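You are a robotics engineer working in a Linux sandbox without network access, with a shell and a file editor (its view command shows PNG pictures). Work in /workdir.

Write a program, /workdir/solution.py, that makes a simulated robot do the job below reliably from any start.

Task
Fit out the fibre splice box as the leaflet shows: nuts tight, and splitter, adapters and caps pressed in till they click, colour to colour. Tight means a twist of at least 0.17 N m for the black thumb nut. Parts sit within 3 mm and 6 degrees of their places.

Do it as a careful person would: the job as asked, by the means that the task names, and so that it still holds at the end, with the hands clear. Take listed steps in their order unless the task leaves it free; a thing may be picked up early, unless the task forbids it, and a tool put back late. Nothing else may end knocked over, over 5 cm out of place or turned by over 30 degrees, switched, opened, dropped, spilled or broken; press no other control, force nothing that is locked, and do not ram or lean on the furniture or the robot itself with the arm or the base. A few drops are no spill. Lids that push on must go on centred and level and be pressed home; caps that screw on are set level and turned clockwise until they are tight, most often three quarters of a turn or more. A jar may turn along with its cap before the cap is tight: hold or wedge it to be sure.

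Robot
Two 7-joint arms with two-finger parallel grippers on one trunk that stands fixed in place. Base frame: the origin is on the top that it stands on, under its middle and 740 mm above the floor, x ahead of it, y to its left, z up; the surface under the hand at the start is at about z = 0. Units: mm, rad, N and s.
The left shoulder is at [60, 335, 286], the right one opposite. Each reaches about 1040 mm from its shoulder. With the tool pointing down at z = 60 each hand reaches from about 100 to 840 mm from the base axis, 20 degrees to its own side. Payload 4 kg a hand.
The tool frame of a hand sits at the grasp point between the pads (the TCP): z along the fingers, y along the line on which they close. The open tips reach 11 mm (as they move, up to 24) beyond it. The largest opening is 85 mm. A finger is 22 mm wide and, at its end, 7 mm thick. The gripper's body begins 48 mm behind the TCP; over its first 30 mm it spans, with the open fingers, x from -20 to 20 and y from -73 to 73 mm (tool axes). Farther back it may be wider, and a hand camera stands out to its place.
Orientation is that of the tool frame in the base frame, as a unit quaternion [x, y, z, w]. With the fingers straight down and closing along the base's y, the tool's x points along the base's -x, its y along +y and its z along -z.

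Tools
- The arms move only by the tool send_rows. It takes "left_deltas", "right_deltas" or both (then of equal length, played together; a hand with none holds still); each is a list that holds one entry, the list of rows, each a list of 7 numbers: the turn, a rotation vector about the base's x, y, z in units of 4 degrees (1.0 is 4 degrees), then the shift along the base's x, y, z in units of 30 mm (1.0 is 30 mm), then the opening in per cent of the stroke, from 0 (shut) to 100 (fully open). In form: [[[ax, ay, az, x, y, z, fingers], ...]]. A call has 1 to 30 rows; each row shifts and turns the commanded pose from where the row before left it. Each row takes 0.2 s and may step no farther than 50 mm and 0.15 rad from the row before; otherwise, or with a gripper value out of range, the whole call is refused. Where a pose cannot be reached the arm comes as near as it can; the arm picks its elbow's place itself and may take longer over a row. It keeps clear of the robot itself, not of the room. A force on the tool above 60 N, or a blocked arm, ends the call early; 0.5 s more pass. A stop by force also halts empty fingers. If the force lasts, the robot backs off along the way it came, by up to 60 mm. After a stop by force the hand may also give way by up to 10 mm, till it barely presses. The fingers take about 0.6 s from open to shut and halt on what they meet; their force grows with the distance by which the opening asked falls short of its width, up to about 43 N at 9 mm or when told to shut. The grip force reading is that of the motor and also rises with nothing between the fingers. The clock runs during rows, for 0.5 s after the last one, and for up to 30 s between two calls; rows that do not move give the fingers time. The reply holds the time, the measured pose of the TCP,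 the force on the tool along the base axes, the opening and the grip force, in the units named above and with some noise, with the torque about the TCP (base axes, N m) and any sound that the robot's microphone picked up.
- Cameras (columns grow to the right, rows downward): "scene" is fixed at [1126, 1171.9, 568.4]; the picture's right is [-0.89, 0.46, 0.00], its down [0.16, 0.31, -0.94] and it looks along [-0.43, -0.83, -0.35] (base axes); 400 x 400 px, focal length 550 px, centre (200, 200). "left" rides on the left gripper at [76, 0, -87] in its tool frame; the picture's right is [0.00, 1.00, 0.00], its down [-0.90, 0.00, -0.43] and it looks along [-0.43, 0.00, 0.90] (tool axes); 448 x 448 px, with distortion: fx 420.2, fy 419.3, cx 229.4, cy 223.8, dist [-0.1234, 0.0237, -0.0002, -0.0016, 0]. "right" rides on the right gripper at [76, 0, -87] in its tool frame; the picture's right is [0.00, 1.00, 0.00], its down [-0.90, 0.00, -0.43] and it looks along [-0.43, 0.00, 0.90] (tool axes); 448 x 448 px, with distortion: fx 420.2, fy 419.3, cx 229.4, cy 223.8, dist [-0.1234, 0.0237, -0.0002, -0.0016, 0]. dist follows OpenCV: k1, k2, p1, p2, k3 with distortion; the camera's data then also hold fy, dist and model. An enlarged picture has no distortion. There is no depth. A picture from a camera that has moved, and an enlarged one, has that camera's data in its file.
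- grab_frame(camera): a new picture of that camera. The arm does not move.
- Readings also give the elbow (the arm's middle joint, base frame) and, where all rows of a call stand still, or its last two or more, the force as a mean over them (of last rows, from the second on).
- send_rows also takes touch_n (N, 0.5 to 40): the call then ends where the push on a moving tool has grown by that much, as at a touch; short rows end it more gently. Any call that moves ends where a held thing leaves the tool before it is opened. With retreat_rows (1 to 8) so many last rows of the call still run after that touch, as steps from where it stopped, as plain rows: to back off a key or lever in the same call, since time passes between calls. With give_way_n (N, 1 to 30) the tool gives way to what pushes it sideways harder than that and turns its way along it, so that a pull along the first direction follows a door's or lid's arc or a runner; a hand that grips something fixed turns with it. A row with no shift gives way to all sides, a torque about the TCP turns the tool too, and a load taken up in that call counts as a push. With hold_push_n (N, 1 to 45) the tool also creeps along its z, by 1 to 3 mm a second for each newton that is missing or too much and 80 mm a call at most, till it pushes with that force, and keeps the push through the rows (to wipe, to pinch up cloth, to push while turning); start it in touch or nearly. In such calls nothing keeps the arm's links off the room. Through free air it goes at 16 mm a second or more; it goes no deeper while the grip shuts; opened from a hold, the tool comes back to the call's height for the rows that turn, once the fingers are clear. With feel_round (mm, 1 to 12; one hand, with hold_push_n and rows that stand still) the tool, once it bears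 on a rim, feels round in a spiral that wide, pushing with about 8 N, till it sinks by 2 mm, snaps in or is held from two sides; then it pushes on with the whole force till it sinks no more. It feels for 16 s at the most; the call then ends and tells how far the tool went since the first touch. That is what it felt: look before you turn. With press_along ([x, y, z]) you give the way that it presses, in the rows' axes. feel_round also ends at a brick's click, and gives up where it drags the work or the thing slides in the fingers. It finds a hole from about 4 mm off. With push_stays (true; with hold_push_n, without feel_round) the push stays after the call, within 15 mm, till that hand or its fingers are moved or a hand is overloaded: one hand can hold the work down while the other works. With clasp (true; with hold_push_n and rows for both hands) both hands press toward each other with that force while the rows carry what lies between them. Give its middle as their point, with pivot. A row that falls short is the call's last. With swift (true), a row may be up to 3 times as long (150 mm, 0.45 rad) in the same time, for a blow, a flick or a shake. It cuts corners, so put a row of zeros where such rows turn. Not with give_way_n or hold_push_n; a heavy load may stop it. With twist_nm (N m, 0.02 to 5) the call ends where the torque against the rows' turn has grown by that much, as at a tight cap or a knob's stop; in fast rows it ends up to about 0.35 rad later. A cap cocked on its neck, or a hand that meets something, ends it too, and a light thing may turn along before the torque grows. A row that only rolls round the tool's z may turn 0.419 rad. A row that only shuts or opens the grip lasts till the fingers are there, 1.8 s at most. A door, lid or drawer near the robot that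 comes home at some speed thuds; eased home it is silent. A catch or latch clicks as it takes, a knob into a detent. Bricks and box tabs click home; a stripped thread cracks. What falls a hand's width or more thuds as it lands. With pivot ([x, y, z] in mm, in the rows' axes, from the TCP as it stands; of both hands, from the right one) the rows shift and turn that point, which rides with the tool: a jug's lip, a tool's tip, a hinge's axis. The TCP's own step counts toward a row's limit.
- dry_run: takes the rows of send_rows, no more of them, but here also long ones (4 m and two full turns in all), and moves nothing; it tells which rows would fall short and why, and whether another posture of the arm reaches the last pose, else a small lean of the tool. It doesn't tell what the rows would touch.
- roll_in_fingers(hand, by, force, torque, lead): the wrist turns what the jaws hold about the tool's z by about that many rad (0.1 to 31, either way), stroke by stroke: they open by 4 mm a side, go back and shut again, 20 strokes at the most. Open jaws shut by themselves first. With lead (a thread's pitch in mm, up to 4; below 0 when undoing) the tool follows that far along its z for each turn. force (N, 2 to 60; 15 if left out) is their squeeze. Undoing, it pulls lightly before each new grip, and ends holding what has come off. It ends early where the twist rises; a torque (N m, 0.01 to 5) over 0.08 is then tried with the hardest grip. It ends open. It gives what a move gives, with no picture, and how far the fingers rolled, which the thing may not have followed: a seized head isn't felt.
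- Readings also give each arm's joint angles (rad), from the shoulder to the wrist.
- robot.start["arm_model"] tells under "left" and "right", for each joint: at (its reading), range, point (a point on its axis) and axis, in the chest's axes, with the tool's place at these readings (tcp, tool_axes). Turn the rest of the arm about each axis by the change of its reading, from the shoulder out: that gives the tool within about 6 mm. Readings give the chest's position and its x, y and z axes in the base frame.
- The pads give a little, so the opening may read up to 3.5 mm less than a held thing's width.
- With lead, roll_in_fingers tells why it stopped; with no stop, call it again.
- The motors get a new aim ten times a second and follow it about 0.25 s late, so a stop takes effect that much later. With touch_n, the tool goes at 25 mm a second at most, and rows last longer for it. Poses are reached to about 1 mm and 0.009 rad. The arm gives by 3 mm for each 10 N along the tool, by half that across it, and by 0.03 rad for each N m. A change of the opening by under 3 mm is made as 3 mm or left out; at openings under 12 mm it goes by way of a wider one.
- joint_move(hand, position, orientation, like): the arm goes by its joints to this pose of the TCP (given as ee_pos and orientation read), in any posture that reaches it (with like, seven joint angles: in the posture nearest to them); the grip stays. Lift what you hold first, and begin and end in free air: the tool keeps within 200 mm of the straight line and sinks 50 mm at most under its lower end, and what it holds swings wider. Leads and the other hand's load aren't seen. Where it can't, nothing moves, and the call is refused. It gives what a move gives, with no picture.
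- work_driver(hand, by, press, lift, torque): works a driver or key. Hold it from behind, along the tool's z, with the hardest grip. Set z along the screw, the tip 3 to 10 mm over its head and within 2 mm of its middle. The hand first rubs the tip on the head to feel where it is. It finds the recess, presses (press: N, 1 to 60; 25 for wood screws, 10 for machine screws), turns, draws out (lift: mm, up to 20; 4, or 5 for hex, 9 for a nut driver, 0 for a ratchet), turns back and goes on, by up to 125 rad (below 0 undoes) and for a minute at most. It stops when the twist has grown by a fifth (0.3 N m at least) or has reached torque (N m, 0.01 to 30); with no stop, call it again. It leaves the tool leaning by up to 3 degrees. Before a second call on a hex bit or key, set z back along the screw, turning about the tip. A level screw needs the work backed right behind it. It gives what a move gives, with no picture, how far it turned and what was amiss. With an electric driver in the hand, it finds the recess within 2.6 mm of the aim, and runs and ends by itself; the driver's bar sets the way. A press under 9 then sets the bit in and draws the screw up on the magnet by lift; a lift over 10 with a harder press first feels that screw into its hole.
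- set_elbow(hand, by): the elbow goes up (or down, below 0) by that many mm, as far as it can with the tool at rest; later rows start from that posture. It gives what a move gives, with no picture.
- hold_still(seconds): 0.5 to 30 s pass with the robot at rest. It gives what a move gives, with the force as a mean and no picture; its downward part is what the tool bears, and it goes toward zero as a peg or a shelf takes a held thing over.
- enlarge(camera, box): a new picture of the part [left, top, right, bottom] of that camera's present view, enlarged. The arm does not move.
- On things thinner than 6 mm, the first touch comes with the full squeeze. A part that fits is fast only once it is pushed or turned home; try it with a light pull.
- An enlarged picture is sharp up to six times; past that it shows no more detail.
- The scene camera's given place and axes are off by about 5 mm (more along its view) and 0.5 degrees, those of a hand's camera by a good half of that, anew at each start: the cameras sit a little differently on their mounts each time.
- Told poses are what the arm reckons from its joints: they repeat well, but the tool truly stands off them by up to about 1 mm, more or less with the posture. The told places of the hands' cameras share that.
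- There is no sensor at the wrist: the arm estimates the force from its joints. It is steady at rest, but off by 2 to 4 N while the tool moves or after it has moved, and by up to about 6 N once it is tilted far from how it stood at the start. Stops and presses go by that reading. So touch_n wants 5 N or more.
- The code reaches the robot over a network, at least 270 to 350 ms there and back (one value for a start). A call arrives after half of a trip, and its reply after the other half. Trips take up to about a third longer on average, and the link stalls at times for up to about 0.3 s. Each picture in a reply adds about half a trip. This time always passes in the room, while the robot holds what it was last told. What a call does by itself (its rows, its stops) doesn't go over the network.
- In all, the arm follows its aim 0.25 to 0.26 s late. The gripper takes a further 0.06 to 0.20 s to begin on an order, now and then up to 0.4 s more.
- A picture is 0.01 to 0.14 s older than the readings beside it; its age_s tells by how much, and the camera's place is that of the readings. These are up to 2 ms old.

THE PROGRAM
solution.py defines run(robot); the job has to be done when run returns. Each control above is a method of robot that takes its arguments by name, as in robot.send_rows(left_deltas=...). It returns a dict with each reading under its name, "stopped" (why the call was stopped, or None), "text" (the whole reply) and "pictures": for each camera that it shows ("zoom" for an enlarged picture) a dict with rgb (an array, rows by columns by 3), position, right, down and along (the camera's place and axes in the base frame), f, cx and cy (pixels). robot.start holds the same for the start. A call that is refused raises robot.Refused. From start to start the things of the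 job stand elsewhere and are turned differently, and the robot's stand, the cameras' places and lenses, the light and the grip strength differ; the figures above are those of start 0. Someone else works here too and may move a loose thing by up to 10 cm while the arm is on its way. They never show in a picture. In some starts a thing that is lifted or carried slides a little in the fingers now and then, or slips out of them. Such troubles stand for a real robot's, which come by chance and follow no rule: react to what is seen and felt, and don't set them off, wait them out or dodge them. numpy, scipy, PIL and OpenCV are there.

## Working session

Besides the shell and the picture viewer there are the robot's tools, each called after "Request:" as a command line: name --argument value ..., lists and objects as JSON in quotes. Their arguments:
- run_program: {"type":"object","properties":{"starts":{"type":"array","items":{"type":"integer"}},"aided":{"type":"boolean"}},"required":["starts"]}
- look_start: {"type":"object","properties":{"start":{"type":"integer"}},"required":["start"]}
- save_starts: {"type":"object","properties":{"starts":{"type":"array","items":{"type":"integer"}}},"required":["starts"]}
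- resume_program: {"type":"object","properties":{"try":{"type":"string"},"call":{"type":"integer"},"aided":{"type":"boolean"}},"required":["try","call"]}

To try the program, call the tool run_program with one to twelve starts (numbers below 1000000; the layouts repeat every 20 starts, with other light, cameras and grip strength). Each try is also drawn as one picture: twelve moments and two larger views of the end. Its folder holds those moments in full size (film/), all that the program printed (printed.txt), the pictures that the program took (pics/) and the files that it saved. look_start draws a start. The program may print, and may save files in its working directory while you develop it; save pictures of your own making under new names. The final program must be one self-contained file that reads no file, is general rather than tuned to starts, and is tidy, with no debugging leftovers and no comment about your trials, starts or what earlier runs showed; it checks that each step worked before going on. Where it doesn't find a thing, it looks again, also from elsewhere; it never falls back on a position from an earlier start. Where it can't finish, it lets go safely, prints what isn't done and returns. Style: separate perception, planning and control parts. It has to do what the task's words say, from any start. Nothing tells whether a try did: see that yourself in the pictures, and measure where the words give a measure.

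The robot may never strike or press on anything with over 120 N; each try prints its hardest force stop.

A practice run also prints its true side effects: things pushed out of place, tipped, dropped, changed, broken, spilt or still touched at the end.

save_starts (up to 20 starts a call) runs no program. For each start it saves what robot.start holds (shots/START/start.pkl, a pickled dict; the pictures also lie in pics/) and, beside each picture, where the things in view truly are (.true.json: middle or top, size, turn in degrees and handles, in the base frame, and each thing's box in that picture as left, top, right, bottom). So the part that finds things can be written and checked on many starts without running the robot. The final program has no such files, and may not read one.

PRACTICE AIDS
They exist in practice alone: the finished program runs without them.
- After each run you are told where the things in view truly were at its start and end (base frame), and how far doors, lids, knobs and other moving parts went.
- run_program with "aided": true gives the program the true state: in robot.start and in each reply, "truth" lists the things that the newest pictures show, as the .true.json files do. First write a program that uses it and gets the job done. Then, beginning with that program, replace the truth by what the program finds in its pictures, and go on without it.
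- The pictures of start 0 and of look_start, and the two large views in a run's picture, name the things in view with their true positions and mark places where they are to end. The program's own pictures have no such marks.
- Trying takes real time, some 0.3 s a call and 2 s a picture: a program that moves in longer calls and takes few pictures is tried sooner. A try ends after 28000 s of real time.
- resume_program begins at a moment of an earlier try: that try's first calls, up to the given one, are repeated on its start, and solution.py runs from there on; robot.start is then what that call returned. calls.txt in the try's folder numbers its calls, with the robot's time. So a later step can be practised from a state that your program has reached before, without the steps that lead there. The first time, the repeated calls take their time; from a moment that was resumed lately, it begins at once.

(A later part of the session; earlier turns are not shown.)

```bash
cd /workdir && cat src/00_head.py src/10_shapes.py
```

```text
"""Fits out the fibre splice box as its leaflet shows, with two arms and their hand cameras.

The file has five parts: geometry, shapes, perception, planning and control. `run` is at its end.
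Lengths are in mm, and poses are 4 x 4 matrices in the base frame unless a name says otherwise.
"""
import heapq
import itertools
import math
from dataclasses import dataclass, field, replace
from functools import cached_property, lru_cache, partial
from operator import itemgetter

import cv2
import numpy as np
from scipy.optimize import least_squares
from scipy.spatial import ConvexHull, cKDTree
from scipy.spatial.transform import Rotation

HANDS = ("left", "right")


# ======================================================================================
# Geometry
# ======================================================================================

def frame(rotation=None, origin=(0, 0, 0)):
    pose = np.eye(4)
    if rotation is not None:
        pose[:3, :3] = rotation
    pose[:3, 3] = origin
    return pose


def shift(x, y, z):
    return frame(origin=(x, y, z))


def turn(axis, degrees):
    return frame(Rotation.from_euler(axis, degrees, degrees=True).as_matrix())


def twist(vector):
    """The pose for a shift (first three numbers) and a rotation vector (last three)."""
    return frame(cv2.Rodrigues(np.array(vector[3:], float))[0], vector[:3])


def untwist(pose):
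    return np.r_[pose[:3, 3], Rotation.from_matrix(pose[:3, :3]).as_rotvec()]


def inverse(pose):
    return frame(pose[:3, :3].T, -pose[:3, :3].T @ pose[:3, 3])


def apply(pose, points):
    return np.asarray(points, float) @ pose[:3, :3].T + pose[:3, 3]


def unit(vectors):
    return vectors / np.maximum(np.linalg.norm(vectors, axis=-1, keepdims=True), 1e-9)


def between(points, low, high):
    """The points that lie in the block with these two corners."""
    for axis in (2, 1, 0):
        points = points[(points[:, axis] > low[axis]) & (points[:, axis] < high[axis])]
    return points


def heading(vector):
    return math.degrees(math.atan2(vector[1], vector[0]))


def angle_between(a, b):
    return math.degrees(math.acos(np.clip(np.dot(unit(np.asarray(a, float)), unit(np.asarray(b, float))), -1, 1)))


def distance(a, b):
    return float(np.linalg.norm(a[:3, 3] - b[:3, 3]))


def raised(pose, height):
    return shift(0, 0, height) @ pose


def at_height(pose, height):
    return raised(pose, height - pose[2, 3])


def fingers_down(x, y, z, yaw):
    """The tool pose with the fingers straight down and the camera looking towards `yaw`."""
    return shift(x, y, z) @ turn("z", yaw) @ turn("y", 180)



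# ======================================================================================
# Shapes: the box, its parts, the fixtures on the table and the gripper
# ======================================================================================

@dataclass(eq=False)
class Solid:
    """A convex piece of a shape."""
    colour: str
    corners: np.ndarray

    @cached_property
    def planes(self):
        return np.unique(ConvexHull(self.corners).equations.round(4), axis=0)

    @cached_property
    def bounds(self):
        return self.corners.min(axis=0), self.corners.max(axis=0)

    def depth(self, points):
        """About how far the points lie outside the piece; below zero they lie inside."""
        return (points @ self.planes[:, :3].T + self.planes[:, 3]).max(axis=1)

    def entries(self, eye, points):
        """At which share of the way from `eye` to each point the piece is met; infinite where it is not."""
        normals, offsets = self.planes[:, :3], self.planes[:, 3] + 0.15
        slope = (points - eye) @ normals.T
        slope[np.abs(slope) < 1e-9] = 1e-9
        crossing = -(normals @ eye + offsets) / slope
        enter = np.where(slope < 0, crossing, 0).max(axis=1)
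        leave = np.where(slope > 0, crossing, 1).min(axis=1)
        return np.where(enter < leave, enter, math.inf)


@dataclass(eq=False)
class Mark:
    """A line on a face. `contrast` is 1 where its inner side is the brighter, -1 where the darker, else 0."""
    points: np.ndarray
    tangents: np.ndarray
    contrast: int = 0


@dataclass(eq=False)
class Shape:
    name: str
    solids: list
    marks: list = field(default_factory=list)
    traced: bool = True     # whether the outlines of the solids show as edges in a picture
    rests: tuple = ()       # the turns in which it can lie on the table, the usual one first
    round: bool = False     # whether it looks the same however it is turned about its z
    face: tuple = None      # the colour and the points of what tells its top from its underside
    hollow: float = 0       # the radius of a hole in its underside that does not reach its top

    @property
    def kind(self):
        return self.name.split()[-1]

    @cached_property
    def corners(self):
        return np.vstack([solid.corners for solid in self.solids])

    @cached_property
    def radius(self):
        return float(np.linalg.norm(self.corners, axis=1).max())

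    @cached_property
    def skin(self):
        """Points that cover the surface."""
        step, found = np.clip(self.radius / 30, 3, 8), [self.corners]
        for solid in self.solids:
            axes = [np.linspace(a + 0.1, b - 0.1, int((b - a) / step) + 2) for a, b in zip(*solid.bounds)]
            grid = np.stack(np.meshgrid(*axes), axis=-1).reshape(-1, 3)
            depth = solid.depth(grid)
            found.append(grid[(depth < 0) & (depth > -0.7 * step)])
        return np.vstack(found)


@dataclass(eq=False)
class Thing:
    """A shape at a pose."""
    shape: Shape
    pose: np.ndarray
    seen_in: tuple = ()     # the views in which it was found, if it does not simply lie on the table

    def at(self, pose):
        return Thing(self.shape, pose)


def lowest(thing):
    return float(apply(thing.pose, thing.shape.corners)[:, 2].min())


class Room:
    """The things that are in the way, as a cloud of points."""

    def __init__(self, things):
        self.points = np.vstack([apply(thing.pose, thing.shape.skin) for thing in things])

    def clearance(self, thing, most=20):
        """About how near the thing comes to anything but the table, up to `most`."""
        corners = apply(thing.pose, thing.shape.corners)
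        points = apply(inverse(thing.pose), between(self.points, corners.min(axis=0) - most, corners.max(axis=0) + most))
        for solid in thing.shape.solids:
            low, high = solid.bounds
            near = between(points, low - most, high + most)
            if len(near):
                most = min(most, solid.depth(near).min())
            if most < 0:
                break
        return most


def circle(radius, x, y, z, contrast=0, count=32):
    angle = np.arange(count) * 2 * math.pi / count
    cos, sin = np.cos(angle), np.sin(angle)
    return Mark(np.c_[x + radius * cos, y + radius * sin, np.full(count, z)], np.c_[-sin, cos, 0 * cos], contrast)


def rectangle(half_x, half_y, x, y, z, contrast=0, step=5):
    corners = np.array([(x + a * half_x, y + b * half_y, z) for a, b in ((-1, -1), (1, -1), (1, 1), (-1, 1))])
    points, tangents = [], []
    for start, end in zip(corners, np.roll(corners, -1, axis=0)):
        count = max(3, int(np.linalg.norm(end - start) / step))
        points.append(np.linspace(start, end, count + 2)[1:-1])
        tangents.append(np.tile(unit(end - start), (count, 1)))
    return Mark(np.vstack(points), np.vstack(tangents), contrast)


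def cuboid(half_x, half_y, half_z):
    """The long and the short edges of a block about the origin."""
    faces = [rectangle(half_x, half_y, 0, 0, z, step=2) for z in (-half_z, half_z)]
    heights = np.linspace(-half_z, half_z, 9)[1:-1]
    posts = np.array(list(itertools.product(span(half_x), span(half_y), heights)))
    return [*faces, Mark(posts, np.tile((0.0, 0.0, 1.0), (len(posts), 1)))]


def cylinder(colour, radius, low, high, bevel=0.5, at=(0, 0)):
    rims = ((radius - bevel, low), (radius, low + bevel), (radius, high - bevel), (radius - bevel, high))
    return Solid(colour, np.vstack([circle(r, *at, z).points for r, z in rims]))


def block(colour, xs, ys, zs, bevel=0.0):
    corners = np.array(list(itertools.product(xs, ys, zs)), float)
    if not bevel:
        return Solid(colour, corners)
    inward = np.sign(corners.mean(axis=0) - corners) * bevel
    return Solid(colour, np.vstack([corners + inward * (1 - axis) for axis in np.eye(3)]))


def lattice(half_x, half_y, z):
    return np.array([(x, y, z) for x in range(-half_x, half_x + 1) for y in range(-half_y, half_y + 1)])


def span(half, middle=0.0):
    return middle - half, middle + half


UPRIGHT, UPSIDE_DOWN, ON_SIDE, ON_END = np.eye(4), turn("y", 180), turn("x", 90), turn("y", 90)

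# Places in the box, whose origin is the middle of its underside and whose x runs along its length.
PORTS = {"blue": (-72, -64), "green": (-24, -64), "red": (24, -64), "yellow": (72, -64)}
FLOOR = 6
PANEL_TOP = 26
STUDS = ((-64, 52), (64, 52))
STUD_TOP = 69
STACK = (0, 52)
PEG = (-60, -12)
CRADLE = (40, -12)
NOTCHES = ((-128, -20), (128, -20))
HOLES = [circle(4.8, x, 0, 2, count=20) for x, _ in STUDS]


def box_shape():
    solids = [block("floor", span(130), span(95), (0, FLOOR)), block("white", span(94), (-84, -44), (4, PANEL_TOP)),
              block("white", span(34.2, CRADLE[0]), span(11.2, CRADLE[1]), (4, 11)),
              block("floor", span(30.3, CRADLE[0]), span(7.3, CRADLE[1]), (10, 11)), cylinder("metal", 5, 4, 24, 1.5, PEG)]
    marks = [rectangle(130, 95, 0, 0, 18.8, -1, 8), rectangle(94, 20, 0, -64, PANEL_TOP, 1, 8),
             rectangle(34.15, 11.11, *CRADLE, 11, 1), rectangle(30.28, 7.27, *CRADLE, 11, -1), circle(3.54, *PEG, 24, 1, 12)]
    for side, stud, notch in zip((-1, 1), STUDS, NOTCHES):
        solids += [block("grey", span(130), span(2, 93 * side), (0, 20), 1.2),
                   block("grey", span(2, notch[0]), (-95, notch[1] - 8), (0, 20), 1.2),
                   block("grey", span(2, notch[0]), (notch[1] + 8, 95), (0, 20), 1.2),
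                   block("metal", span(9, stud[0]), span(24, stud[1]), (4, 20)), cylinder("metal", 4, 20, STUD_TOP, 1, stud)]
        marks += [circle(3.03, *stud, STUD_TOP, 1, 12), rectangle(8.64, 23.62, *stud, 20, 1, 7)]
    for colour, port in PORTS.items():
        solids += [cylinder(paint, radius, PANEL_TOP - 1, PANEL_TOP, 0.1, port) for paint, radius in ((colour, 16.4), ("black", 8.4))]
        marks += [circle(16.42, *port, PANEL_TOP), circle(8.43, *port, PANEL_TOP, -1, 16)]
    return Shape("box", solids, marks, traced=False)


def cassette_shape(colour):
    solids = [block(colour, span(75), span(28), (-6, 2))]
    solids += [block(colour, span(75), span(2, y), (-6, 6), 0.5) for y in (-26, 26)]
    loops = [circle(radius, x, 0, 2, contrast) for x in span(37.25) for radius, contrast in ((18.1, 1), (16.8, -1))]
    return Shape(f"{colour} cassette", solids, HOLES + loops, rests=(UPRIGHT, UPSIDE_DOWN), face=("splices", lattice(14, 17, 4)))


def adapter_shape(colour):
    solids = [cylinder(colour, 12.28, -6, 6, 1), cylinder("metal", 8, -18, -5, 1.5), cylinder("metal", 7, 5, 17, 1)]
    return Shape(f"{colour} adapter", solids, rests=(ON_SIDE, UPRIGHT, UPSIDE_DOWN), round=True)


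def cap_shape(colour):
    return Shape(f"{colour} cap", [cylinder(colour, 10.5, -8.5, 8.5, 0.7)], rests=(UPRIGHT, ON_SIDE), round=True, hollow=7.4)


BOX = box_shape()
CASSETTES = {colour: cassette_shape(colour) for colour in ("blue", "orange", "green")}
ADAPTERS = {colour: adapter_shape(colour) for colour in PORTS}
CAPS = {colour: cap_shape(colour) for colour in PORTS}
COVER = Shape("cover", [block("white", span(75), span(28), (-2, 2)), block("white", span(25), span(6), (2, 16), 1)], HOLES, rests=(UPRIGHT,))
NUT = Shape("thumb nut", [cylinder("black", 12, -7, 7, 0.6)], [circle(11.4, 0, 0, 7)], rests=(UPRIGHT, ON_SIDE), round=True)
DRUM = Shape("drum", [cylinder("black", 22, 10, 13, 0.3), cylinder("black", 22, -13, -10, 0.3), cylinder("winding", 20, -10, 10)],
             [circle(5.4, 0, 0, 13, count=20)], rests=(UPRIGHT, ON_SIDE), round=True)
SPLITTER = Shape("splitter", [block("metal", span(30), span(7), span(10), 0.7), block("orange", span(17), span(5.2), (9.8, 10.1))],
                 cuboid(29.8, 6.8, 9.8), traced=False, rests=(ON_SIDE, UPRIGHT, UPSIDE_DOWN), face=("orange", lattice(15, 4, 10.1)))
GROMMET = Shape("grommet", [block("black", span(2.5, x), span(12), span(13), 1.2) for x in (-5, 5)]
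                + [block("black", span(4), span(7.4), (-13, 11), 1)], rests=(UPRIGHT, ON_END, ON_SIDE))
RACK = Shape("rack", [block("white", span(110), span(17), (0, 4))]
             + [cylinder("white", 13, 4, 16, at=(x, 0)) for x in (-90, -30, 30, 90)]
             + [block("metal", span(7.5, x), span(7.5), (0, 6)) for x in (-117.5, 117.5)])
BOARD = Shape("leaflet", [Solid("white", np.array([(x, y, z) for x, z in ((0, 0), (-152, 275), (-200, 0)) for y in span(210)]))])


def finger_reach(gap):
    """How far the finger tips reach beyond the TCP at this opening."""
    return 11 + math.sqrt(56.8 ** 2 - (gap / 2 - 5.4) ** 2) - 43.2


@lru_cache(maxsize=None)
def gripper_shape(gap):
    """The hand in the tool frame at a whole number of mm of opening, with its camera and wrist."""
    tip, half = finger_reach(gap), gap / 2
    solids = [block("black", span(20), span(max(60, half + 31)), (-78, -47)), cylinder("black", 39, -130, -78),
              cylinder("grey", 50, -330, -130), block("black", (-57, -30), span(25), (-124, -74)),
              block("black", (61, 102), span(15), (-122, -76)), block("black", (30, 82), span(47), (-166, -122))]
    for side in (-1, 1):
        for width, thickness, low, high in ((11, 8, tip - 8, tip), (11, 14, tip - 38, tip - 7), (20, 31, -50, tip - 37)):
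            solids.append(block("black", span(width), (side * half, side * (half + thickness)), (low, high)))
    return Shape("gripper", solids)
```

```bash
cd /workdir && cat src/30_planning.py
```

```text
# ======================================================================================
# Planning
# ======================================================================================

@dataclass(eq=False)
class Step:
    """One part of the leaflet: where it goes in the box, and how it is fixed there."""
    shape: Shape
    seat: np.ndarray    # the part's pose in the box's frame
    entry: float        # how far above its seat the part first meets the box
    fixing: str = "lay"     # "lay", "press" or "screw"
    tight: float = 0    # how far above its seat it stops until it is pressed or screwed

    @property
    def inside(self):
        """The height above its seat below which the part has surely found its way in."""
        return self.tight + np.clip(0.6 * (self.entry - self.tight), 2, 3.5)


def leaflet():
    steps = [Step(CASSETTES[colour], shift(*STACK, z), STUD_TOP + 6 - z) for colour, z in (("blue", 26), ("orange", 38), ("green", 50))]
    steps += [Step(COVER, shift(*STACK, 58), 13)]
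    steps += [Step(NUT, shift(*stud, 67), 9, "screw", 6.5) for stud in STUDS]
    steps += [Step(DRUM, shift(*PEG, FLOOR + 13), 18), Step(SPLITTER, shift(*CRADLE, FLOOR + 10), 5, "press", 1)]
    steps += [Step(GROMMET, shift(*notch, FLOOR + 13), 14) for notch in NOTCHES]
    steps += [Step(ADAPTERS[colour], shift(*port, PANEL_TOP + 6), 12, "press", 5) for colour, port in PORTS.items()]
    return steps + [Step(CAPS[colour], shift(*port, PANEL_TOP + 20.5), 10.5, "press", 1.5) for colour, port in PORTS.items()]


# ---- What an arm can reach ----

class Reach:
    """An arm's kinematics with the elbow up, which is enough to tell the poses that it can take."""

    def __init__(self, start, hand):
        model = start["arm_model"][hand]
        chest = frame(np.array(start["chest axes"]).T, start["chest position"])
        chain = apply(chest, [*np.array(model["point"])[[1, 3, 5]], model["tcp"]])
        self.shoulder = chain[0]
        self.upper, self.fore, self.hand = np.linalg.norm(np.diff(chain, axis=0), axis=1)
        self.side = np.sign(self.shoulder[1])

    def joints(self, pose):
        """The angles of the shoulder's lift, the elbow, and the wrist's roll, bend and spin, or None."""
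        x, y, z = apply(pose, (0, 0, -self.hand)) - self.shoulder
        cosine = (x * x + y * y + z * z - self.upper ** 2 - self.fore ** 2) / (2 * self.upper * self.fore)
        if abs(cosine) >= 1:
            return None
        elbow = math.acos(cosine)
        lift = math.atan2(math.hypot(x, y), z) - math.atan2(self.fore * math.sin(elbow), self.upper + self.fore * cosine)
        forearm = twist([0, 0, 0, 0, 0, math.atan2(y, x)]) @ twist([0, 0, 0, 0, lift + elbow, 0])
        wrist = forearm[:3, :3].T @ pose[:3, :3]
        return (lift, elbow, math.atan2(wrist[1, 2], wrist[0, 2]), math.acos(np.clip(wrist[2, 2], -1, 1)),
                math.atan2(-wrist[2, 1], wrist[2, 0]))

    def strain(self, pose, spin_limit=2.65):
        """Zero for a pose that is easy to take, more near the joints' ends, and infinite beyond them."""
        joints = self.joints(pose)
        if joints is None:
            return math.inf
        lift, elbow, roll, bend, spin = joints
        spare = np.array([lift - 0.1, elbow - 0.3, 2.47 - elbow, 2.6 - abs(roll), bend - 0.2, 1.98 - bend, spin_limit - abs(spin)])
        return math.inf if spare.min() < 0 else float(np.maximum(0, 1 - spare / (0.2, 0.3, 0.15, 0.5, 0.3, 0.2, 0.6)).sum())

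    def crossing(self, pose):
        """A cost for reaching over to the other arm's side, above all close by the trunk."""
        x, y = pose[0, 3], -self.side * pose[1, 3]
        return y / 600 + 6 * (y > 0.6 * x)

    def swing_and_yaw(self, pose, spin):
        """Splits a tool's turn into a lean and a yaw, and counts the yaw's full turns as the wrist's spin does."""
        axis = np.cross((0, 0, -1), pose[:3, 2])
        swing = unit(axis) * math.radians(angle_between((0, 0, -1), pose[:3, 2]))
        yaw = heading(twist([0, 0, 0, *-swing])[:3, :3] @ -pose[:3, 0])
        expected = heading(apply(pose, (0, 0, -self.hand)) - self.shoulder) + 180 - math.degrees(spin)
        return np.r_[swing, yaw + 360 * round((expected - yaw) / 360)]


# ---- Keeping clear of things ----

def gripper(pose, gap):
    return Thing(gripper_shape(round(gap)), pose)


def backed(pose, length):
    """The tool pose drawn back along its fingers."""
    return pose @ shift(0, 0, -length)


# ---- Routes ----

ROW_SHIFT, ROW_TURN = 45, 8
CARRYING_SHIFT = 14     # a part is carried gently


def line(start, goal, row_shift=ROW_SHIFT):
    """The poses of a straight move, one for each row."""
    change = untwist(inverse(start) @ goal)
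    count = max(1, math.ceil(distance(start, goal) / row_shift), math.ceil(math.degrees(np.linalg.norm(change[3:])) / ROW_TURN))
    return [start @ twist(change * k / count) for k in range(1, count + 1)]


def descent(goal, step, start):
    """The poses that lower a part from the height `start` to below its seat, slowly where it may meet something."""
    heights = [start]
    while heights[-1] > -9:
        near = abs(heights[-1] - step.entry) < 3.5 or heights[-1] < step.tight + 5
        heights.append(heights[-1] - (1.5 if near else 4))
    return [raised(goal, height) for height in heights[1:]]


def routes(reach, start, spin, goal, carried, room, pace):
    """Ways from one pose in free air to another, the lowest first. `carried` are the things in the tool's frame."""
    def clearance(pose):
        return min(min(room.clearance(thing), lowest(thing)) for thing in (item.at(pose @ item.pose) for item in carried))

    if reach.strain(goal, 2.9) == math.inf or clearance(goal) < 0:
        return
    first, last = reach.swing_and_yaw(start, spin), reach.swing_and_yaw(goal, reach.joints(goal)[-1])
    needed = min(15, clearance(start) - 1, clearance(goal) - 1)
    turning = np.linalg.norm(np.degrees(last[:3] - first[:3])) + abs(last[3] - first[3])
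    open_place = reach.shoulder[:2] + (420, -60 * reach.side)
    for height, detour in itertools.product((0, 130, 190, 260, 340), (False, True)):
        high = [at_height(pose, max(height, pose[2, 3])) for pose in (start, goal)]
        corners = [high[0][:3, 3], *[np.r_[open_place, max(high[0][2, 3], high[1][2, 3])]] * detour, high[1][:3, 3]]
        lengths = np.r_[0, np.cumsum(np.linalg.norm(np.diff(corners, axis=0), axis=1) + 1e-6)]
        shares = np.linspace(0, 1, max(math.ceil(lengths[-1] / pace), math.ceil(turning / ROW_TURN), 1) + 1)[1:]
        across = []
        for share in shares:
            place = [np.interp(share * lengths[-1], lengths, column) for column in np.transpose(corners)]
            *swing, yaw = first + share * (last - first)
            across.append(twist([*place, *swing]) @ fingers_down(0, 0, 0, yaw))
        rise = line(start, high[0], pace) + [high[0]] if distance(start, high[0]) > 1 else []
        fall = [high[1]] + line(high[1], goal, pace) if distance(goal, high[1]) > 1 else []
        poses = rise + across + fall
        if all(reach.strain(pose, 4) < math.inf for pose in poses[2:]) and all(clearance(pose) >= needed for pose in poses):
            yield poses


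def viewpoints(reach, place):
    """Tool poses from which the camera shows what is around a place on the table, the best first."""
    poses = [shift(*place[:2], 0) @ turn("z", yaw) @ fingers_down(-back, 0, height, 0)
             for yaw, back, height in itertools.product(range(0, 360, 20), (30, 110, 190), (240, 310))]
    costs = [reach.strain(pose) + max(0, reach.crossing(pose)) + distance(pose, shift(*place)) / 60 for pose in poses]
    return [poses[k] for k in np.argsort(costs) if costs[k] < math.inf]


# ---- Grips ----

@dataclass(eq=False)
class Grip:
    tool: np.ndarray    # the tool's pose in the part's frame
    width: float
    cost: float = 0.0
    may_lean: bool = True
    makeshift: bool = False     # whether it will only do for carrying the part to a better place

    def lets_in(self, shape):
        """Whether the fingers point the way that the part goes into the box. A nut has to be on their very axis."""
        if self.makeshift:
            return False
        if shape is NUT:
            return self.tool[2, 2] < -0.999 and math.hypot(*self.tool[:2, 3]) < 1.8
        return self.tool[2, 2] < -0.97

    def turned(self, pose):
        return replace(self, tool=pose @ self.tool)

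    def variants(self):
        """The grip leant about its closing line, with the finger tips no deeper than before, or set off along the pads."""
        tip = finger_reach(self.width)
        for degrees in (0, 10, -10, 20, -20, 30, -30, 40, -40) if self.may_lean else (0,):
            lean = shift(0, 0, tip - 11 * abs(math.sin(math.radians(degrees)))) @ turn("y", degrees) @ shift(0, 0, -tip)
            yield replace(self, tool=self.tool @ lean, cost=self.cost + abs(degrees) / 8)
        for aside in (4, -4):
            yield replace(self, tool=self.tool @ shift(aside, 0, 0), cost=self.cost + 4)


X, Y, Z = np.eye(3)


def pinch(width, closing, approach, depth, middle=(0, 0, 0), cost=0.0, may_lean=True):
    """The two grips whose finger tips reach `depth` past `middle`, with the camera on either side."""
    origin = middle + approach * (depth - finger_reach(width))
    return [Grip(frame(np.c_[np.cross(y, approach), y, approach], origin), width, cost, may_lean) for y in (closing, -closing)]


def side_pinches(width, depth, pad_end):
    """Grips on a round part that lies on its side: one that leaves its top to the other hand, and a plain one."""
    return pinch(width, X, -Y, depth, Z * (pad_end - 11), may_lean=False) + pinch(width, X, -Y, depth, cost=0.5)


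def cassette_grips():
    return [grip for offset in (0, -15, 15, -30, 30) for approach in (-Z, Z)
            for grip in pinch(56, Y, approach, 4, X * offset, abs(offset) / 15)]


GRIPS = {
    "cassette": cassette_grips(),
    "cover": pinch(12, Y, -Z, -3.5) + pinch(50, X, -Z, -3.5, cost=2),
    "nut": pinch(24, Y, -Z, 4.5) + pinch(24, Y, -Z, -0.5, cost=2) + side_pinches(24, 8, -1.5),
    "drum": pinch(44, Y, -Z, 11) + pinch(44, Y, -Z, -2, cost=3) + side_pinches(44, 12, -1),
    "splitter": pinch(60, X, -Z, 1.5) + pinch(14, Y, -Z, 1.5, cost=1) + pinch(14, Y, Z, 7)
                + pinch(20, Z, Y, 4.5) + pinch(20, Z, -Y, 4.5) + pinch(60, X, Y, 4.5, cost=2) + pinch(60, X, -Y, 4.5, cost=2),
    "grommet": pinch(15, X, -Z, 7) + pinch(24, Y, -Z, -4.5, cost=1.5) + pinch(15, X, -Z, -3, cost=1.5)
               + pinch(24, Y, X, 5, Z * -11, may_lean=False) + pinch(15, X, -Y, 8, Z * -11, may_lean=False),
    "adapter": pinch(14, Y, -Z, -6.8, may_lean=False) + pinch(24.5, Y, -Z, 4, cost=2) + pinch(16, Y, Z, -6.8) + side_pinches(24.5, 8, 4.5)
               + pinch(35, Z, -Y, 4, cost=4),
    "cap": pinch(21, Y, -Z, 5.5) + pinch(21, Y, -Z, -0.5, cost=2) + pinch(21, Y, Z, -1.5) + side_pinches(21, 7, -1.5),
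}


def spins(shape, step=15):
    """The turns about its z that leave a part looking the same."""
    return [turn("z", degrees) for degrees in range(0, 360, step if shape.round else 180)]


def grips_along(shape, direction, least_cosine):
    """The shape's grips whose fingers point about this way in its frame."""
    grips = []
    for grip in GRIPS[shape.kind]:
        if shape.round and abs(grip.tool[2, 2]) > 0.9:
            grips += [grip.turned(turn("z", degrees)) for degrees in range(0, 180, 15)]
        elif shape.round:
            grips.append(grip.turned(turn("z", heading(direction) - heading(grip.tool[:3, 2]))))
        else:
            grips.append(grip)
    return [grip for grip in grips if grip.tool[:3, 2] @ direction > least_cosine]


def makeshift_grips(shape, down):
    """Grips on any two opposite sides of a part, even with a corner of the pads, for when it lies awkwardly."""
    part, grips = Room([Thing(shape, np.eye(4))]), []
    for closing in [Z] + [turn("z", degrees)[:3, 0] for degrees in range(0, 180, 15 if shape.round else 90)]:
        steepest = unit(down - closing * (closing @ down))
        pieces = {round(np.ptp(piece.corners @ closing)): piece.corners for piece in [*shape.solids, shape]}
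        for (width, corners), lean in itertools.product(pieces.items(), (0, 15, -15, 30, -30, 45, -45)):
            axes = frame(np.c_[np.cross(closing, steepest), closing, steepest]) @ turn("y", lean)
            slant, corners = angle_between(axes[:3, 2], down), apply(inverse(axes), corners)
            if not 10 < width < 70 or slant > 50:
                continue
            side = corners[corners[:, 1] > corners[:, 1].max() - 0.3]
            middle = np.array([side[:, 0].mean(), corners[:, 1].max() - width / 2, side[:, 2].mean()])
            half = np.ptp(side[:, 0]) / 2
            for aside in np.linspace(-1, 1, 5 + 2 * int(half / 12)) * (half + 8 - min(half, 4)):
                places = middle + np.linspace(0, 1, 15)[:, None, None] * (side - middle)
                top = places[np.abs(places[..., 0] - middle[0] - aside) < 9][:, 2].min()
                for depth in (7, 3.5):
                    tool = axes @ shift(middle[0] + aside, middle[1], top + depth - finger_reach(width))
                    if part.clearance(gripper(tool, width + 2), 1) > 0:
                        cost = slant / 12 + 3 * abs(aside) / (half + 8) + (depth < 5)
                        grips += [Grip(tool @ turn("z", degrees), width, cost, makeshift=True) for degrees in (0, 180)]
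    return grips


def roomy_opening(room, tool, width, plays=(14, 10, 7, 4.5)):
    """The opening at which the fingers best go round a part, and a cost for how tight that is."""
    best = (width + plays[-1], math.inf)
    if lowest(gripper(tool, width)) > 1.2 and room.clearance(gripper(tool, width), 1) > 0.3:
        for play in plays:
            clearance = min(room.clearance(gripper(pose, width + play), 8) for pose in (tool, backed(tool, 25)))
            cost = 3 / min(clearance, play / 2 - 1) - 0.5 if clearance > 0.3 else math.inf
            if cost < best[1]:
                best = (width + play, cost)
            if clearance >= play / 2 - 1:
                break
    return best


LOOK_BACK = 85      # how far the hand stands back from a grip to look at the part
LIFT = 55           # how far a part is first lifted
LOOK_HEIGHT = 125   # the TCP's height for a look at the box


def placings(reach, room, seat, shape, grip):
    """The tool poses that put the held part on its seat, with their costs, the best first."""
    found = []
    for spin in spins(shape) if grip.lets_in(shape) else ():
        tool = seat @ spin @ grip.tool
        strain = reach.strain(tool) + reach.strain(at_height(tool, LOOK_HEIGHT))
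        if strain < math.inf:
            found.append((strain + 0.1 * abs(reach.joints(tool)[-1]), tool))
    found.sort(key=lambda option: option[0])
    return ((cost, tool) for cost, tool in found if roomy_opening(room, tool, grip.width, (8,))[1] < 4)


def handover_grips(shape, grip):
    """The grips that the other hand can take on a held part, the best first."""
    giver = Room([gripper(grip.tool, grip.width)])
    found = []
    for other in () if grip.makeshift else GRIPS[shape.kind]:
        for option in [other.turned(spin) for spin in spins(shape, 90)[:2]] if shape.round else [other]:
            if option.tool[2, 2] < min(grip.tool[2, 2], 0) - 0.7:
                clearance = min(giver.clearance(gripper(backed(option.tool, back), option.width + 10), 2) for back in (0, 20, 50))
                crossed = abs(option.tool[:3, 1] @ grip.tool[:3, 1]) < 0.5
                if clearance > 0.8:
                    found.append((option.cost + crossed + option.tool[:3, 0] @ -grip.tool[:3, 2] * 0.5, option))
    return [option for _, option in sorted(found, key=lambda pair: pair[0])]


def handover_poses(giver, taker, room, places, grip, other):
    """Poses of the part in which one arm can hand it to the other."""
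    across, down = unit(grip.tool[:3, 2] - other.tool[:3, 2]), grip.tool[:3, 2] + other.tool[:3, 2]
    opposed = np.linalg.norm(down) < 0.3
    down = -grip.tool[:3, 0] if opposed else unit(down)
    axes = frame(np.c_[np.cross(-giver.side * across, -down), -giver.side * across, -down])
    turns = [(0, pitch) for pitch in (90, -90, 45, -45)] if opposed else [(0, 0), (20, 0), (-20, 0), (0, -20)]
    for place, (yaw, pitch) in itertools.product(places, turns):
        pose = shift(*place) @ shift(0, 0, 70 * opposed) @ turn("z", yaw) @ turn("y", pitch) @ inverse(axes)
        tools = [(reach, backed(pose @ hold.tool, back)) for reach, hold in ((giver, grip), (taker, other)) for back in (0, LOOK_BACK)]
        if all(reach.strain(tool) < 0.8 for reach, tool in tools) and \
                all(min(room.clearance(gripper(tool, 70)), lowest(gripper(tool, 70))) >= 15 for _, tool in tools):
            yield pose


@dataclass(eq=False)
class Pick:
    hand: str
    grip: Grip
    tool: np.ndarray
    opening: float

    def resembles(self, other, degrees):
        turned = np.linalg.norm(untwist(inverse(self.tool) @ other.tool)[3:])
        return self.hand == other.hand and distance(self.tool, other.tool) < 20 and turned < math.radians(degrees)


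def picks(thing, seat, reaches, room, poses):
    """The ways to pick a part up, the best first. `poses` tells where the hands are."""
    down = thing.pose[:3, :3].T @ -Z
    proper = [grip for plain in grips_along(thing.shape, down, 0.85) for grip in plain.variants()]
    yield from ranked_picks(proper, thing, seat, reaches, room, poses)
    yield from ranked_picks(makeshift_grips(thing.shape, down), thing, seat, reaches, room, poses)


def ranked_picks(grips, thing, seat, reaches, room, poses):
    """Puts the grips in order. What takes long to work out is added to a grip's cost only once it is in the lead."""
    queue = []
    for grip in grips:
        tool = thing.pose @ grip.tool
        rise = max(0, max(lowest(thing), 0) + 2 - lowest(gripper(tool, grip.width)))
        tool = raised(tool, rise)
        for hand, reach in reaches.items():
            cost = grip.cost + reach.strain(tool) + reach.strain(backed(tool, LOOK_BACK)) + rise * grip.makeshift
            cost += angle_between(poses[hand][:3, 0], tool[:3, 0]) / 360 + reach.crossing(tool)
            if cost < math.inf:
                queue.append((cost, len(queue), False, Pick(hand, replace(grip, tool=inverse(thing.pose) @ tool), tool, 0)))
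    heapq.heapify(queue)
    while queue:
        cost, number, rated, pick = heapq.heappop(queue)
        if rated:
            yield pick
            continue
        pick.opening, tightness = roomy_opening(room, pick.tool, pick.grip.width)
        if tightness < math.inf:
            if not pick.grip.makeshift and not any(placings(reaches[pick.hand], room, seat, thing.shape, pick.grip)):
                cost += 2 if handover_grips(thing.shape, pick.grip) else 5
            heapq.heappush(queue, (cost + tightness, number, True, pick))


def way_out(room, carried):
    """The sideways step after which the carried things can be lifted without catching under anything."""
    def snag(step):
        way = [shift(*step / 2), *(shift(*step[:2], height) for height in range(3, LIFT, 6))]
        return sum(max(0, -1 - room.clearance(thing.at(move @ thing.pose), 0)) for move in way for thing in carried)

    steps = [np.zeros(3)]
    if snag(steps[0]):
        steps += [length * turn("z", yaw)[:3, 0] for length in (6, 13, 22) for yaw in range(0, 360, 30)]
    return min(steps, key=lambda step: snag(step) + 0.1 * np.linalg.norm(step))


def free_places(table, room, reach):
    """Points on bare table in easy reach, the roomiest first."""
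    points = np.array([(x, y * reach.side, 0) for x in range(250, 680, 20) for y in range(-200, 460, 20)], float)
    outer = cv2.distanceTransform(table.top, cv2.DIST_L2, 3) * table.STEP
    gaps = cKDTree(room.points[:, :2]).query(points[:, :2])[0]
    rooms = np.minimum(gaps, outer[table.cells(points)] - 15)
    merit = np.minimum(rooms, 70) - 0.08 * np.linalg.norm(points[:, :2] - (480, 150 * reach.side), axis=1)
    return [points[k] for k in np.argsort(-merit) if rooms[k] > 25]


def settings_down(reach, room, places, shape, grip):
    """Poses in which the held part can be set down on the table, upright where the grip allows it."""
    rests = [(rest, spin) for rest in shape.rests for spin in spins(shape, 5)]
    rest, spin = min(rests, key=lambda pair: (pair[0] @ pair[1] @ grip.tool)[2, 2] - 0.1 * (pair[0] is UPRIGHT))
    lying = resting(shape, rest @ spin)
    for margin, place in itertools.product((18, 6), places):
        poses = [shift(*place) @ turn("z", yaw) @ lying for yaw in range(0, 360, 15)]
        for pose in sorted(poses, key=lambda pose: reach.strain(pose @ grip.tool)):
            tool = pose @ grip.tool
            if reach.strain(tool) + reach.strain(raised(tool, LOOK_BACK)) < 1.5 and room.clearance(Thing(shape, pose)) >= margin \
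                    and room.clearance(gripper(tool, grip.width + 14)) > 6:
                yield pose
```

```bash
cd /workdir && sed -n 1,330p src/40_control.py
```

```text
# ======================================================================================
# Control
# ======================================================================================

FULL_GAP = 85.2
TOUCH = 8           # N
HARDEST = 48        # N
GIVE = 0.4          # mm that the arm gives for each N, at the least
THREAD = 1.1        # mm that a nut sinks in a turn
PATIENCE = 7        # tries at one step
TWISTS = (0.22, 0.3)    # N m: to run a nut down, and then to make sure of it


class Trouble(Exception):
    """Something did not go as planned; the step may be tried again."""


class Lost(Trouble):
    """A thing is no longer where it was last known to be."""

    def __init__(self, thing, how):
        super().__init__(f"the {thing.shape.name} {how}")
        self.thing = thing


def around(thing, margin):
    """The corners of a block that holds the thing with a margin."""
    low, high = thing.shape.corners.min(axis=0) - margin, thing.shape.corners.max(axis=0) + margin
    return apply(thing.pose, list(itertools.product(*zip(low, high))))


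class Arm:
    """One arm with its gripper and camera, and what it holds. `aim` is the pose that it was last told."""

    def __init__(self, robot, readings, hand):
        self.robot, self.readings, self.hand = robot, readings, hand
        self.reach, self.camera = Reach(robot.start, hand), Camera()
        self.lens = robot.start["pictures"][hand]
        axes = np.array([self.lens[name] for name in ("right", "down", "along")]).T
        self.mount = inverse(self.pose) @ frame(axes, self.lens["position"])
        self.aim, self.opening = self.pose, self.gap
        self.shape = self.grip = None
        self.taken_from = None  # the pose that the held part had when the fingers shut on it
        self.snapped = False    # whether a snap has been heard since this was last cleared

    def reading(self, name):
        return np.array(self.readings[f"{self.hand}_{name}"], float)

    @property
    def pose(self):
        return frame(Rotation.from_quat(self.reading("orientation")).as_matrix(), self.reading("ee_pos"))

    @property
    def gap(self):
        return float(self.reading("finger_gap"))

    @property
    def held(self):
        return Thing(self.shape, self.pose @ inverse(self.grip.tool))

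    @property
    def body(self):
        return gripper(self.pose, self.grip.width - 1 if self.grip else self.gap)

    def call(self, control, **arguments):
        try:
            reply = getattr(self.robot, control)(**arguments)
        except self.robot.Refused as refusal:
            raise Trouble(f"the robot refused {control}: {refusal}") from refusal
        self.readings.update(reply)
        self.snapped |= "snap" in reply["text"]
        return reply

    # ---- Moving ----

    def rows(self, poses):
        rows = []
        for before, after in zip([self.aim, *poses], poses):
            change = Rotation.from_matrix(after[:3, :3] @ before[:3, :3].T).as_rotvec(degrees=True)
            rows.append([*(change / 4).tolist(), *((after - before)[:3, 3] / 30).tolist(), 100 * min(self.opening / FULL_GAP, 1)])
        return {f"{self.hand}_deltas": [rows]}

    def can_follow(self, poses):
        some = poses[::-math.ceil(len(poses) / 30)][::-1]
        try:
            return "fall short" not in self.robot.dry_run(**self.rows(some))["text"]
        except self.robot.Refused:
            return False

    def send(self, poses, **options):
        """Moves through the poses and gives the last reply. Any stop but an asked-for touch is trouble."""
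        for first in range(0, len(poses), 30):
            some = poses[first:first + 30]
            reply = self.call("send_rows", **self.rows(some), **options)
            touched = "as much as was asked" in (reply["stopped"] or "")
            fault = "out of reach" if "out of reach" in reply["text"] else not touched and reply["stopped"]
            if touched:
                self.aim = at_height(some[-1], self.pose[2, 3]) if some[-1][2, 2] < -0.99 else self.pose
            else:
                self.aim = self.pose if fault else some[-1]
            self.check_hold()
            if fault:
                raise Trouble(f"the {self.hand} arm {fault}")
            if touched:
                break
        return reply

    def glide(self, poses):
        """Moves through free air, and learns from where it arrives how far the arm stands off its aim."""
        self.send(poses + poses[-1:])
        self.aim = self.aim @ twist(0.5 * untwist(inverse(self.aim) @ self.pose))

    def move(self, goal, row_shift=25):
        self.glide(line(self.aim, goal, row_shift))

    def feel(self, poses, touch=TOUCH):
        """Moves through the poses, and tells whether the tool met something on the way. It is left unloaded."""
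        if self.send(poses + poses[-1:], touch_n=touch)["stopped"]:
            return True
        held_up = self.pose[2, 3] > self.aim[2, 3] + 2
        if held_up:
            self.send([at_height(self.aim, self.pose[2, 3])])
        return held_up

    def press(self, lowest_height):
        """Pushes down harder and harder, until something snaps or the tool has sunk below a height.

        Under load the arm also strays outward, which would cock the part, so the aim follows the sideways force."""
        start, place = self.aim, self.pose[:3, 3]
        inward = unit((self.reach.shoulder - place) * (1, 1, 0))
        for _ in range(24):
            force = self.reading("wrist_force")
            if self.snapped or self.pose[2, 3] < lowest_height or force[2] > HARDEST:
                break
            down = min(4, GIVE * (HARDEST + 6 - force[2]))
            aside = 0.15 * down * inward + 0.3 * force + 0.3 * (place - self.pose[:3, 3])
            self.send(line(self.aim, shift(*aside[:2], -down) @ self.aim, 3))
        self.send(line(self.aim, at_height(start, self.pose[2, 3]), 10))

    def withdraw(self, height):
        """Draws the hand out from among the things, along its fingers or else straight up."""
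        length = min(height - self.aim[2, 3], 100)
        for goal in (backed(self.aim, length), raised(self.aim, length), backed(self.aim, length / 2)) if length > 5 else ():
            if goal[2, 3] > self.aim[2, 3] - 5 and self.can_follow(line(self.aim, goal)):
                self.move(goal)
                return

    @property
    def flipped(self):
        """Whether the shoulder is bent backward, in which posture it soon comes to its end."""
        return self.reading("joint angles")[1] < 0

    def unflip(self):
        """Takes the same pose with the shoulder bent forward. The hand swings about on the way."""
        angles = self.reading("joint angles")
        angles[:3] = angles[0] - math.copysign(math.pi, angles[0]), -angles[1], angles[2] - math.copysign(math.pi, angles[2])
        self.call("joint_move", hand=self.hand, position=self.reading("ee_pos").tolist(),
                  orientation=self.reading("orientation").tolist(), like=angles.tolist())
        self.aim = self.pose

    # ---- Holding ----

    def set_opening(self, opening):
        self.opening = opening
        self.send([self.aim])

    def fits(self, grip, tolerance):
        return abs(self.gap + 0.8 - grip.width) < tolerance

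    def check_hold(self):
        if self.shape and not self.fits(self.grip, 4):
            lost, self.shape, self.grip = self.held, None, None
            raise Lost(lost, "left the fingers")

    def take(self, thing, grip):
        """Shuts the fingers on a part; tells whether it is between them, and else opens them again."""
        opening = self.opening
        self.set_opening(0)
        if self.fits(grip, 2.5):
            self.shape, self.grip = thing.shape, replace(grip, tool=inverse(thing.pose) @ self.pose)
            self.taken_from = thing.pose
        else:
            self.set_opening(opening)
        return self.shape is not None

    def let_go(self, play=8):
        width, self.shape, self.grip = self.grip.width, None, None
        self.set_opening(width + play)

    # ---- Looking ----

    def look(self, points=None):
        """A view of the camera's whole field, or enlarged to these points."""
        size = self.lens["rgb"].shape[0]
        box = [0, 0, size, size]
        if points is not None:
            local = apply(inverse(self.pose @ self.mount @ self.camera.correction), points)
            flat = local[:, :2] / np.maximum(local[:, 2:], 1)
            flat *= 1 + self.lens.get("dist", [0])[0] * np.minimum((flat ** 2).sum(axis=1, keepdims=True), 1)
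            pixels = flat * self.lens["f"] + (self.lens["cx"], self.lens["cy"])
            side = int(np.clip(np.ptp(pixels, axis=0).max(), 80, size))
            left, top = np.clip((pixels.min(axis=0) + pixels.max(axis=0) - side) / 2, 0, size - side).astype(int).tolist()
            box = [left, top, left + side, top + side]
        return View(self.robot.enlarge(camera=self.hand, box=box)["pictures"]["zoom"], self.camera, self.body)

    def measure_held(self, tolerance=2.2):
        """Finds where the part sits in the fingers, which has to be about where it was thought to sit."""
        thing = fit_held(self.look(around(self.held, 12)), self.held, self.pose)
        if thing is None or has_slid(self.held, thing, tolerance):
            raise Trouble(f"the {self.shape.name} has slid in the fingers")
        self.grip = replace(self.grip, tool=inverse(thing.pose) @ self.pose)


class Bench:
    """The two arms, what is known of the things on the table, and the moves that find them."""

    # Places and headings for a look over the table, as for the left hand; each survey takes the next set.
    SURVEYS = (((390, 100, 180), (340, 30, 90), (590, 30, 90), (600, 300, 90), (450, 330, 150)),
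               ((330, 230, 200), (420, 120, 130), (520, 0, 60), (660, 130, 90), (560, 400, 120), (360, 400, 170)))

    def __init__(self, robot):
        readings = dict(robot.start)
        self.arms = {hand: Arm(robot, readings, hand) for hand in HANDS}
        self.surveys = itertools.cycle(self.SURVEYS)
        self.box = self.table = None
        self.fixtures, self.stock = [], []
        self.fitted = []    # in the box's frame

    def other(self, arm):
        return next(other for other in self.arms.values() if other is not arm)

    def contents(self):
        return [item.at(self.box.pose @ item.pose) for item in self.fitted]

    def known(self):
        return [self.box, *self.contents(), *self.fixtures]

    def things(self, without=None):
        return [thing for thing in self.known() + self.stock if thing is not without]

    def room(self, without=None):
        return Room(self.things(without))

    # ---- Getting about ----

    def route(self, arm, goal, opening=None, beside=False, then=()):
        """A way to a pose in free air from which the arm can go on through the poses `then`, or None.

        Unless the hands are to meet, the other one first makes room."""
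        other = self.other(arm)
        if not beside and distance(other.pose, self.parking(other)) > 20:
            self.park(other)
        carried = [gripper(np.eye(4), max(arm.gap, opening or 0))]
        if arm.shape:
            carried.append(Thing(arm.shape, inverse(arm.grip.tool)))
        things = [other.body] + (self.things() if self.box else [])
        ways = routes(arm.reach, arm.aim, arm.reading("joint angles")[6] * arm.reach.side, goal, carried, Room(things),
                      CARRYING_SHIFT if arm.shape else ROW_SHIFT)
        return next((poses for poses in itertools.islice(ways, 4) if arm.can_follow([*poses, *then])), None)

    def try_travel(self, arm, goal, opening=None, beside=False, then=()):
        poses = self.route(arm, goal, opening, beside, then)
        if poses:
            arm.opening = opening or arm.opening
            arm.glide(poses + [goal])
        return bool(poses)

    def travel(self, arm, goal, opening=None, beside=False):
        if not self.try_travel(arm, goal, opening, beside):
            raise Trouble(f"the {arm.hand} hand found no way to {goal[:3, 3].round()}")

    @staticmethod
    def parking(arm):
        return fingers_down(470, 480 * arm.reach.side, 320, 120 * arm.reach.side)

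    def park(self, arm):
        self.travel(arm, self.parking(arm), beside=True)
        if arm.flipped and not arm.shape:
            arm.move(raised(arm.aim, 80))
            arm.unflip()
            self.travel(arm, self.parking(arm), beside=True)

    # ---- Looking ----

    def view_from(self, arm, pose):
        return [arm.look()] if self.try_travel(arm, pose, FULL_GAP) else []

    def survey(self, wanted):
        """Looks over the whole table for the box, the fixtures and the wanted shapes."""
        for arm in self.arms.values() if self.box is None else ():
            arm.move(at_height(arm.aim, 340), ROW_SHIFT)
        for arm in self.arms.values():
            if arm.flipped:
                self.park(arm)
        places = next(self.surveys)
        views = [view for arm in self.arms.values() for x, y, yaw in places
                 for view in self.view_from(arm, fingers_down(x, y * arm.reach.side, 340, yaw * arm.reach.side))]
        for arm in self.arms.values():
            own = [view for view in views if view.camera is arm.camera]
            if own:
                arm.camera.table_hue = table_hue(own)
        box = find_box(views, self.fitted)
        if box is None:
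            raise Trouble("the box was not found")
        self.box = box
        if self.table is None:
            self.learn_bench(views)
        self.stock = take_stock(views, TableMap(views), wanted, self.known())

    def learn_bench(self, views):
        """Finds the fixtures in the first survey, and sets the cameras right by the box."""
        board = find_board(TableMap(views), self.box)
        if board is None:
            self.box = None
            raise Trouble("the leaflet's board was not found")
        self.fixtures = [board]
        for arm in reversed(self.arms.values()):
            self.calibrate(arm)
        self.table = TableMap(views)
        board = find_board(self.table, self.box) or board
        self.fixtures = [thing for thing in (board, find_rack(self.table, views, self.box, board)) if thing]

    def calibrate(self, arm):
        (x, y), side = self.box.pose[:2, 3], arm.reach.side
        views = [view for dx, dy, z, yaw in ((40, 50, 190, 70), (40, -50, 190, 70), (0, 0, 160, 160), (20, 0, 190, 250))
                 for view in self.view_from(arm, fingers_down(x + dx, y + dy * side, z, yaw * side))]
        box = learn_mount(arm.camera, views, self.box)
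        if box is None:
            raise Trouble(f"the {arm.hand} camera did not see the box well")
```

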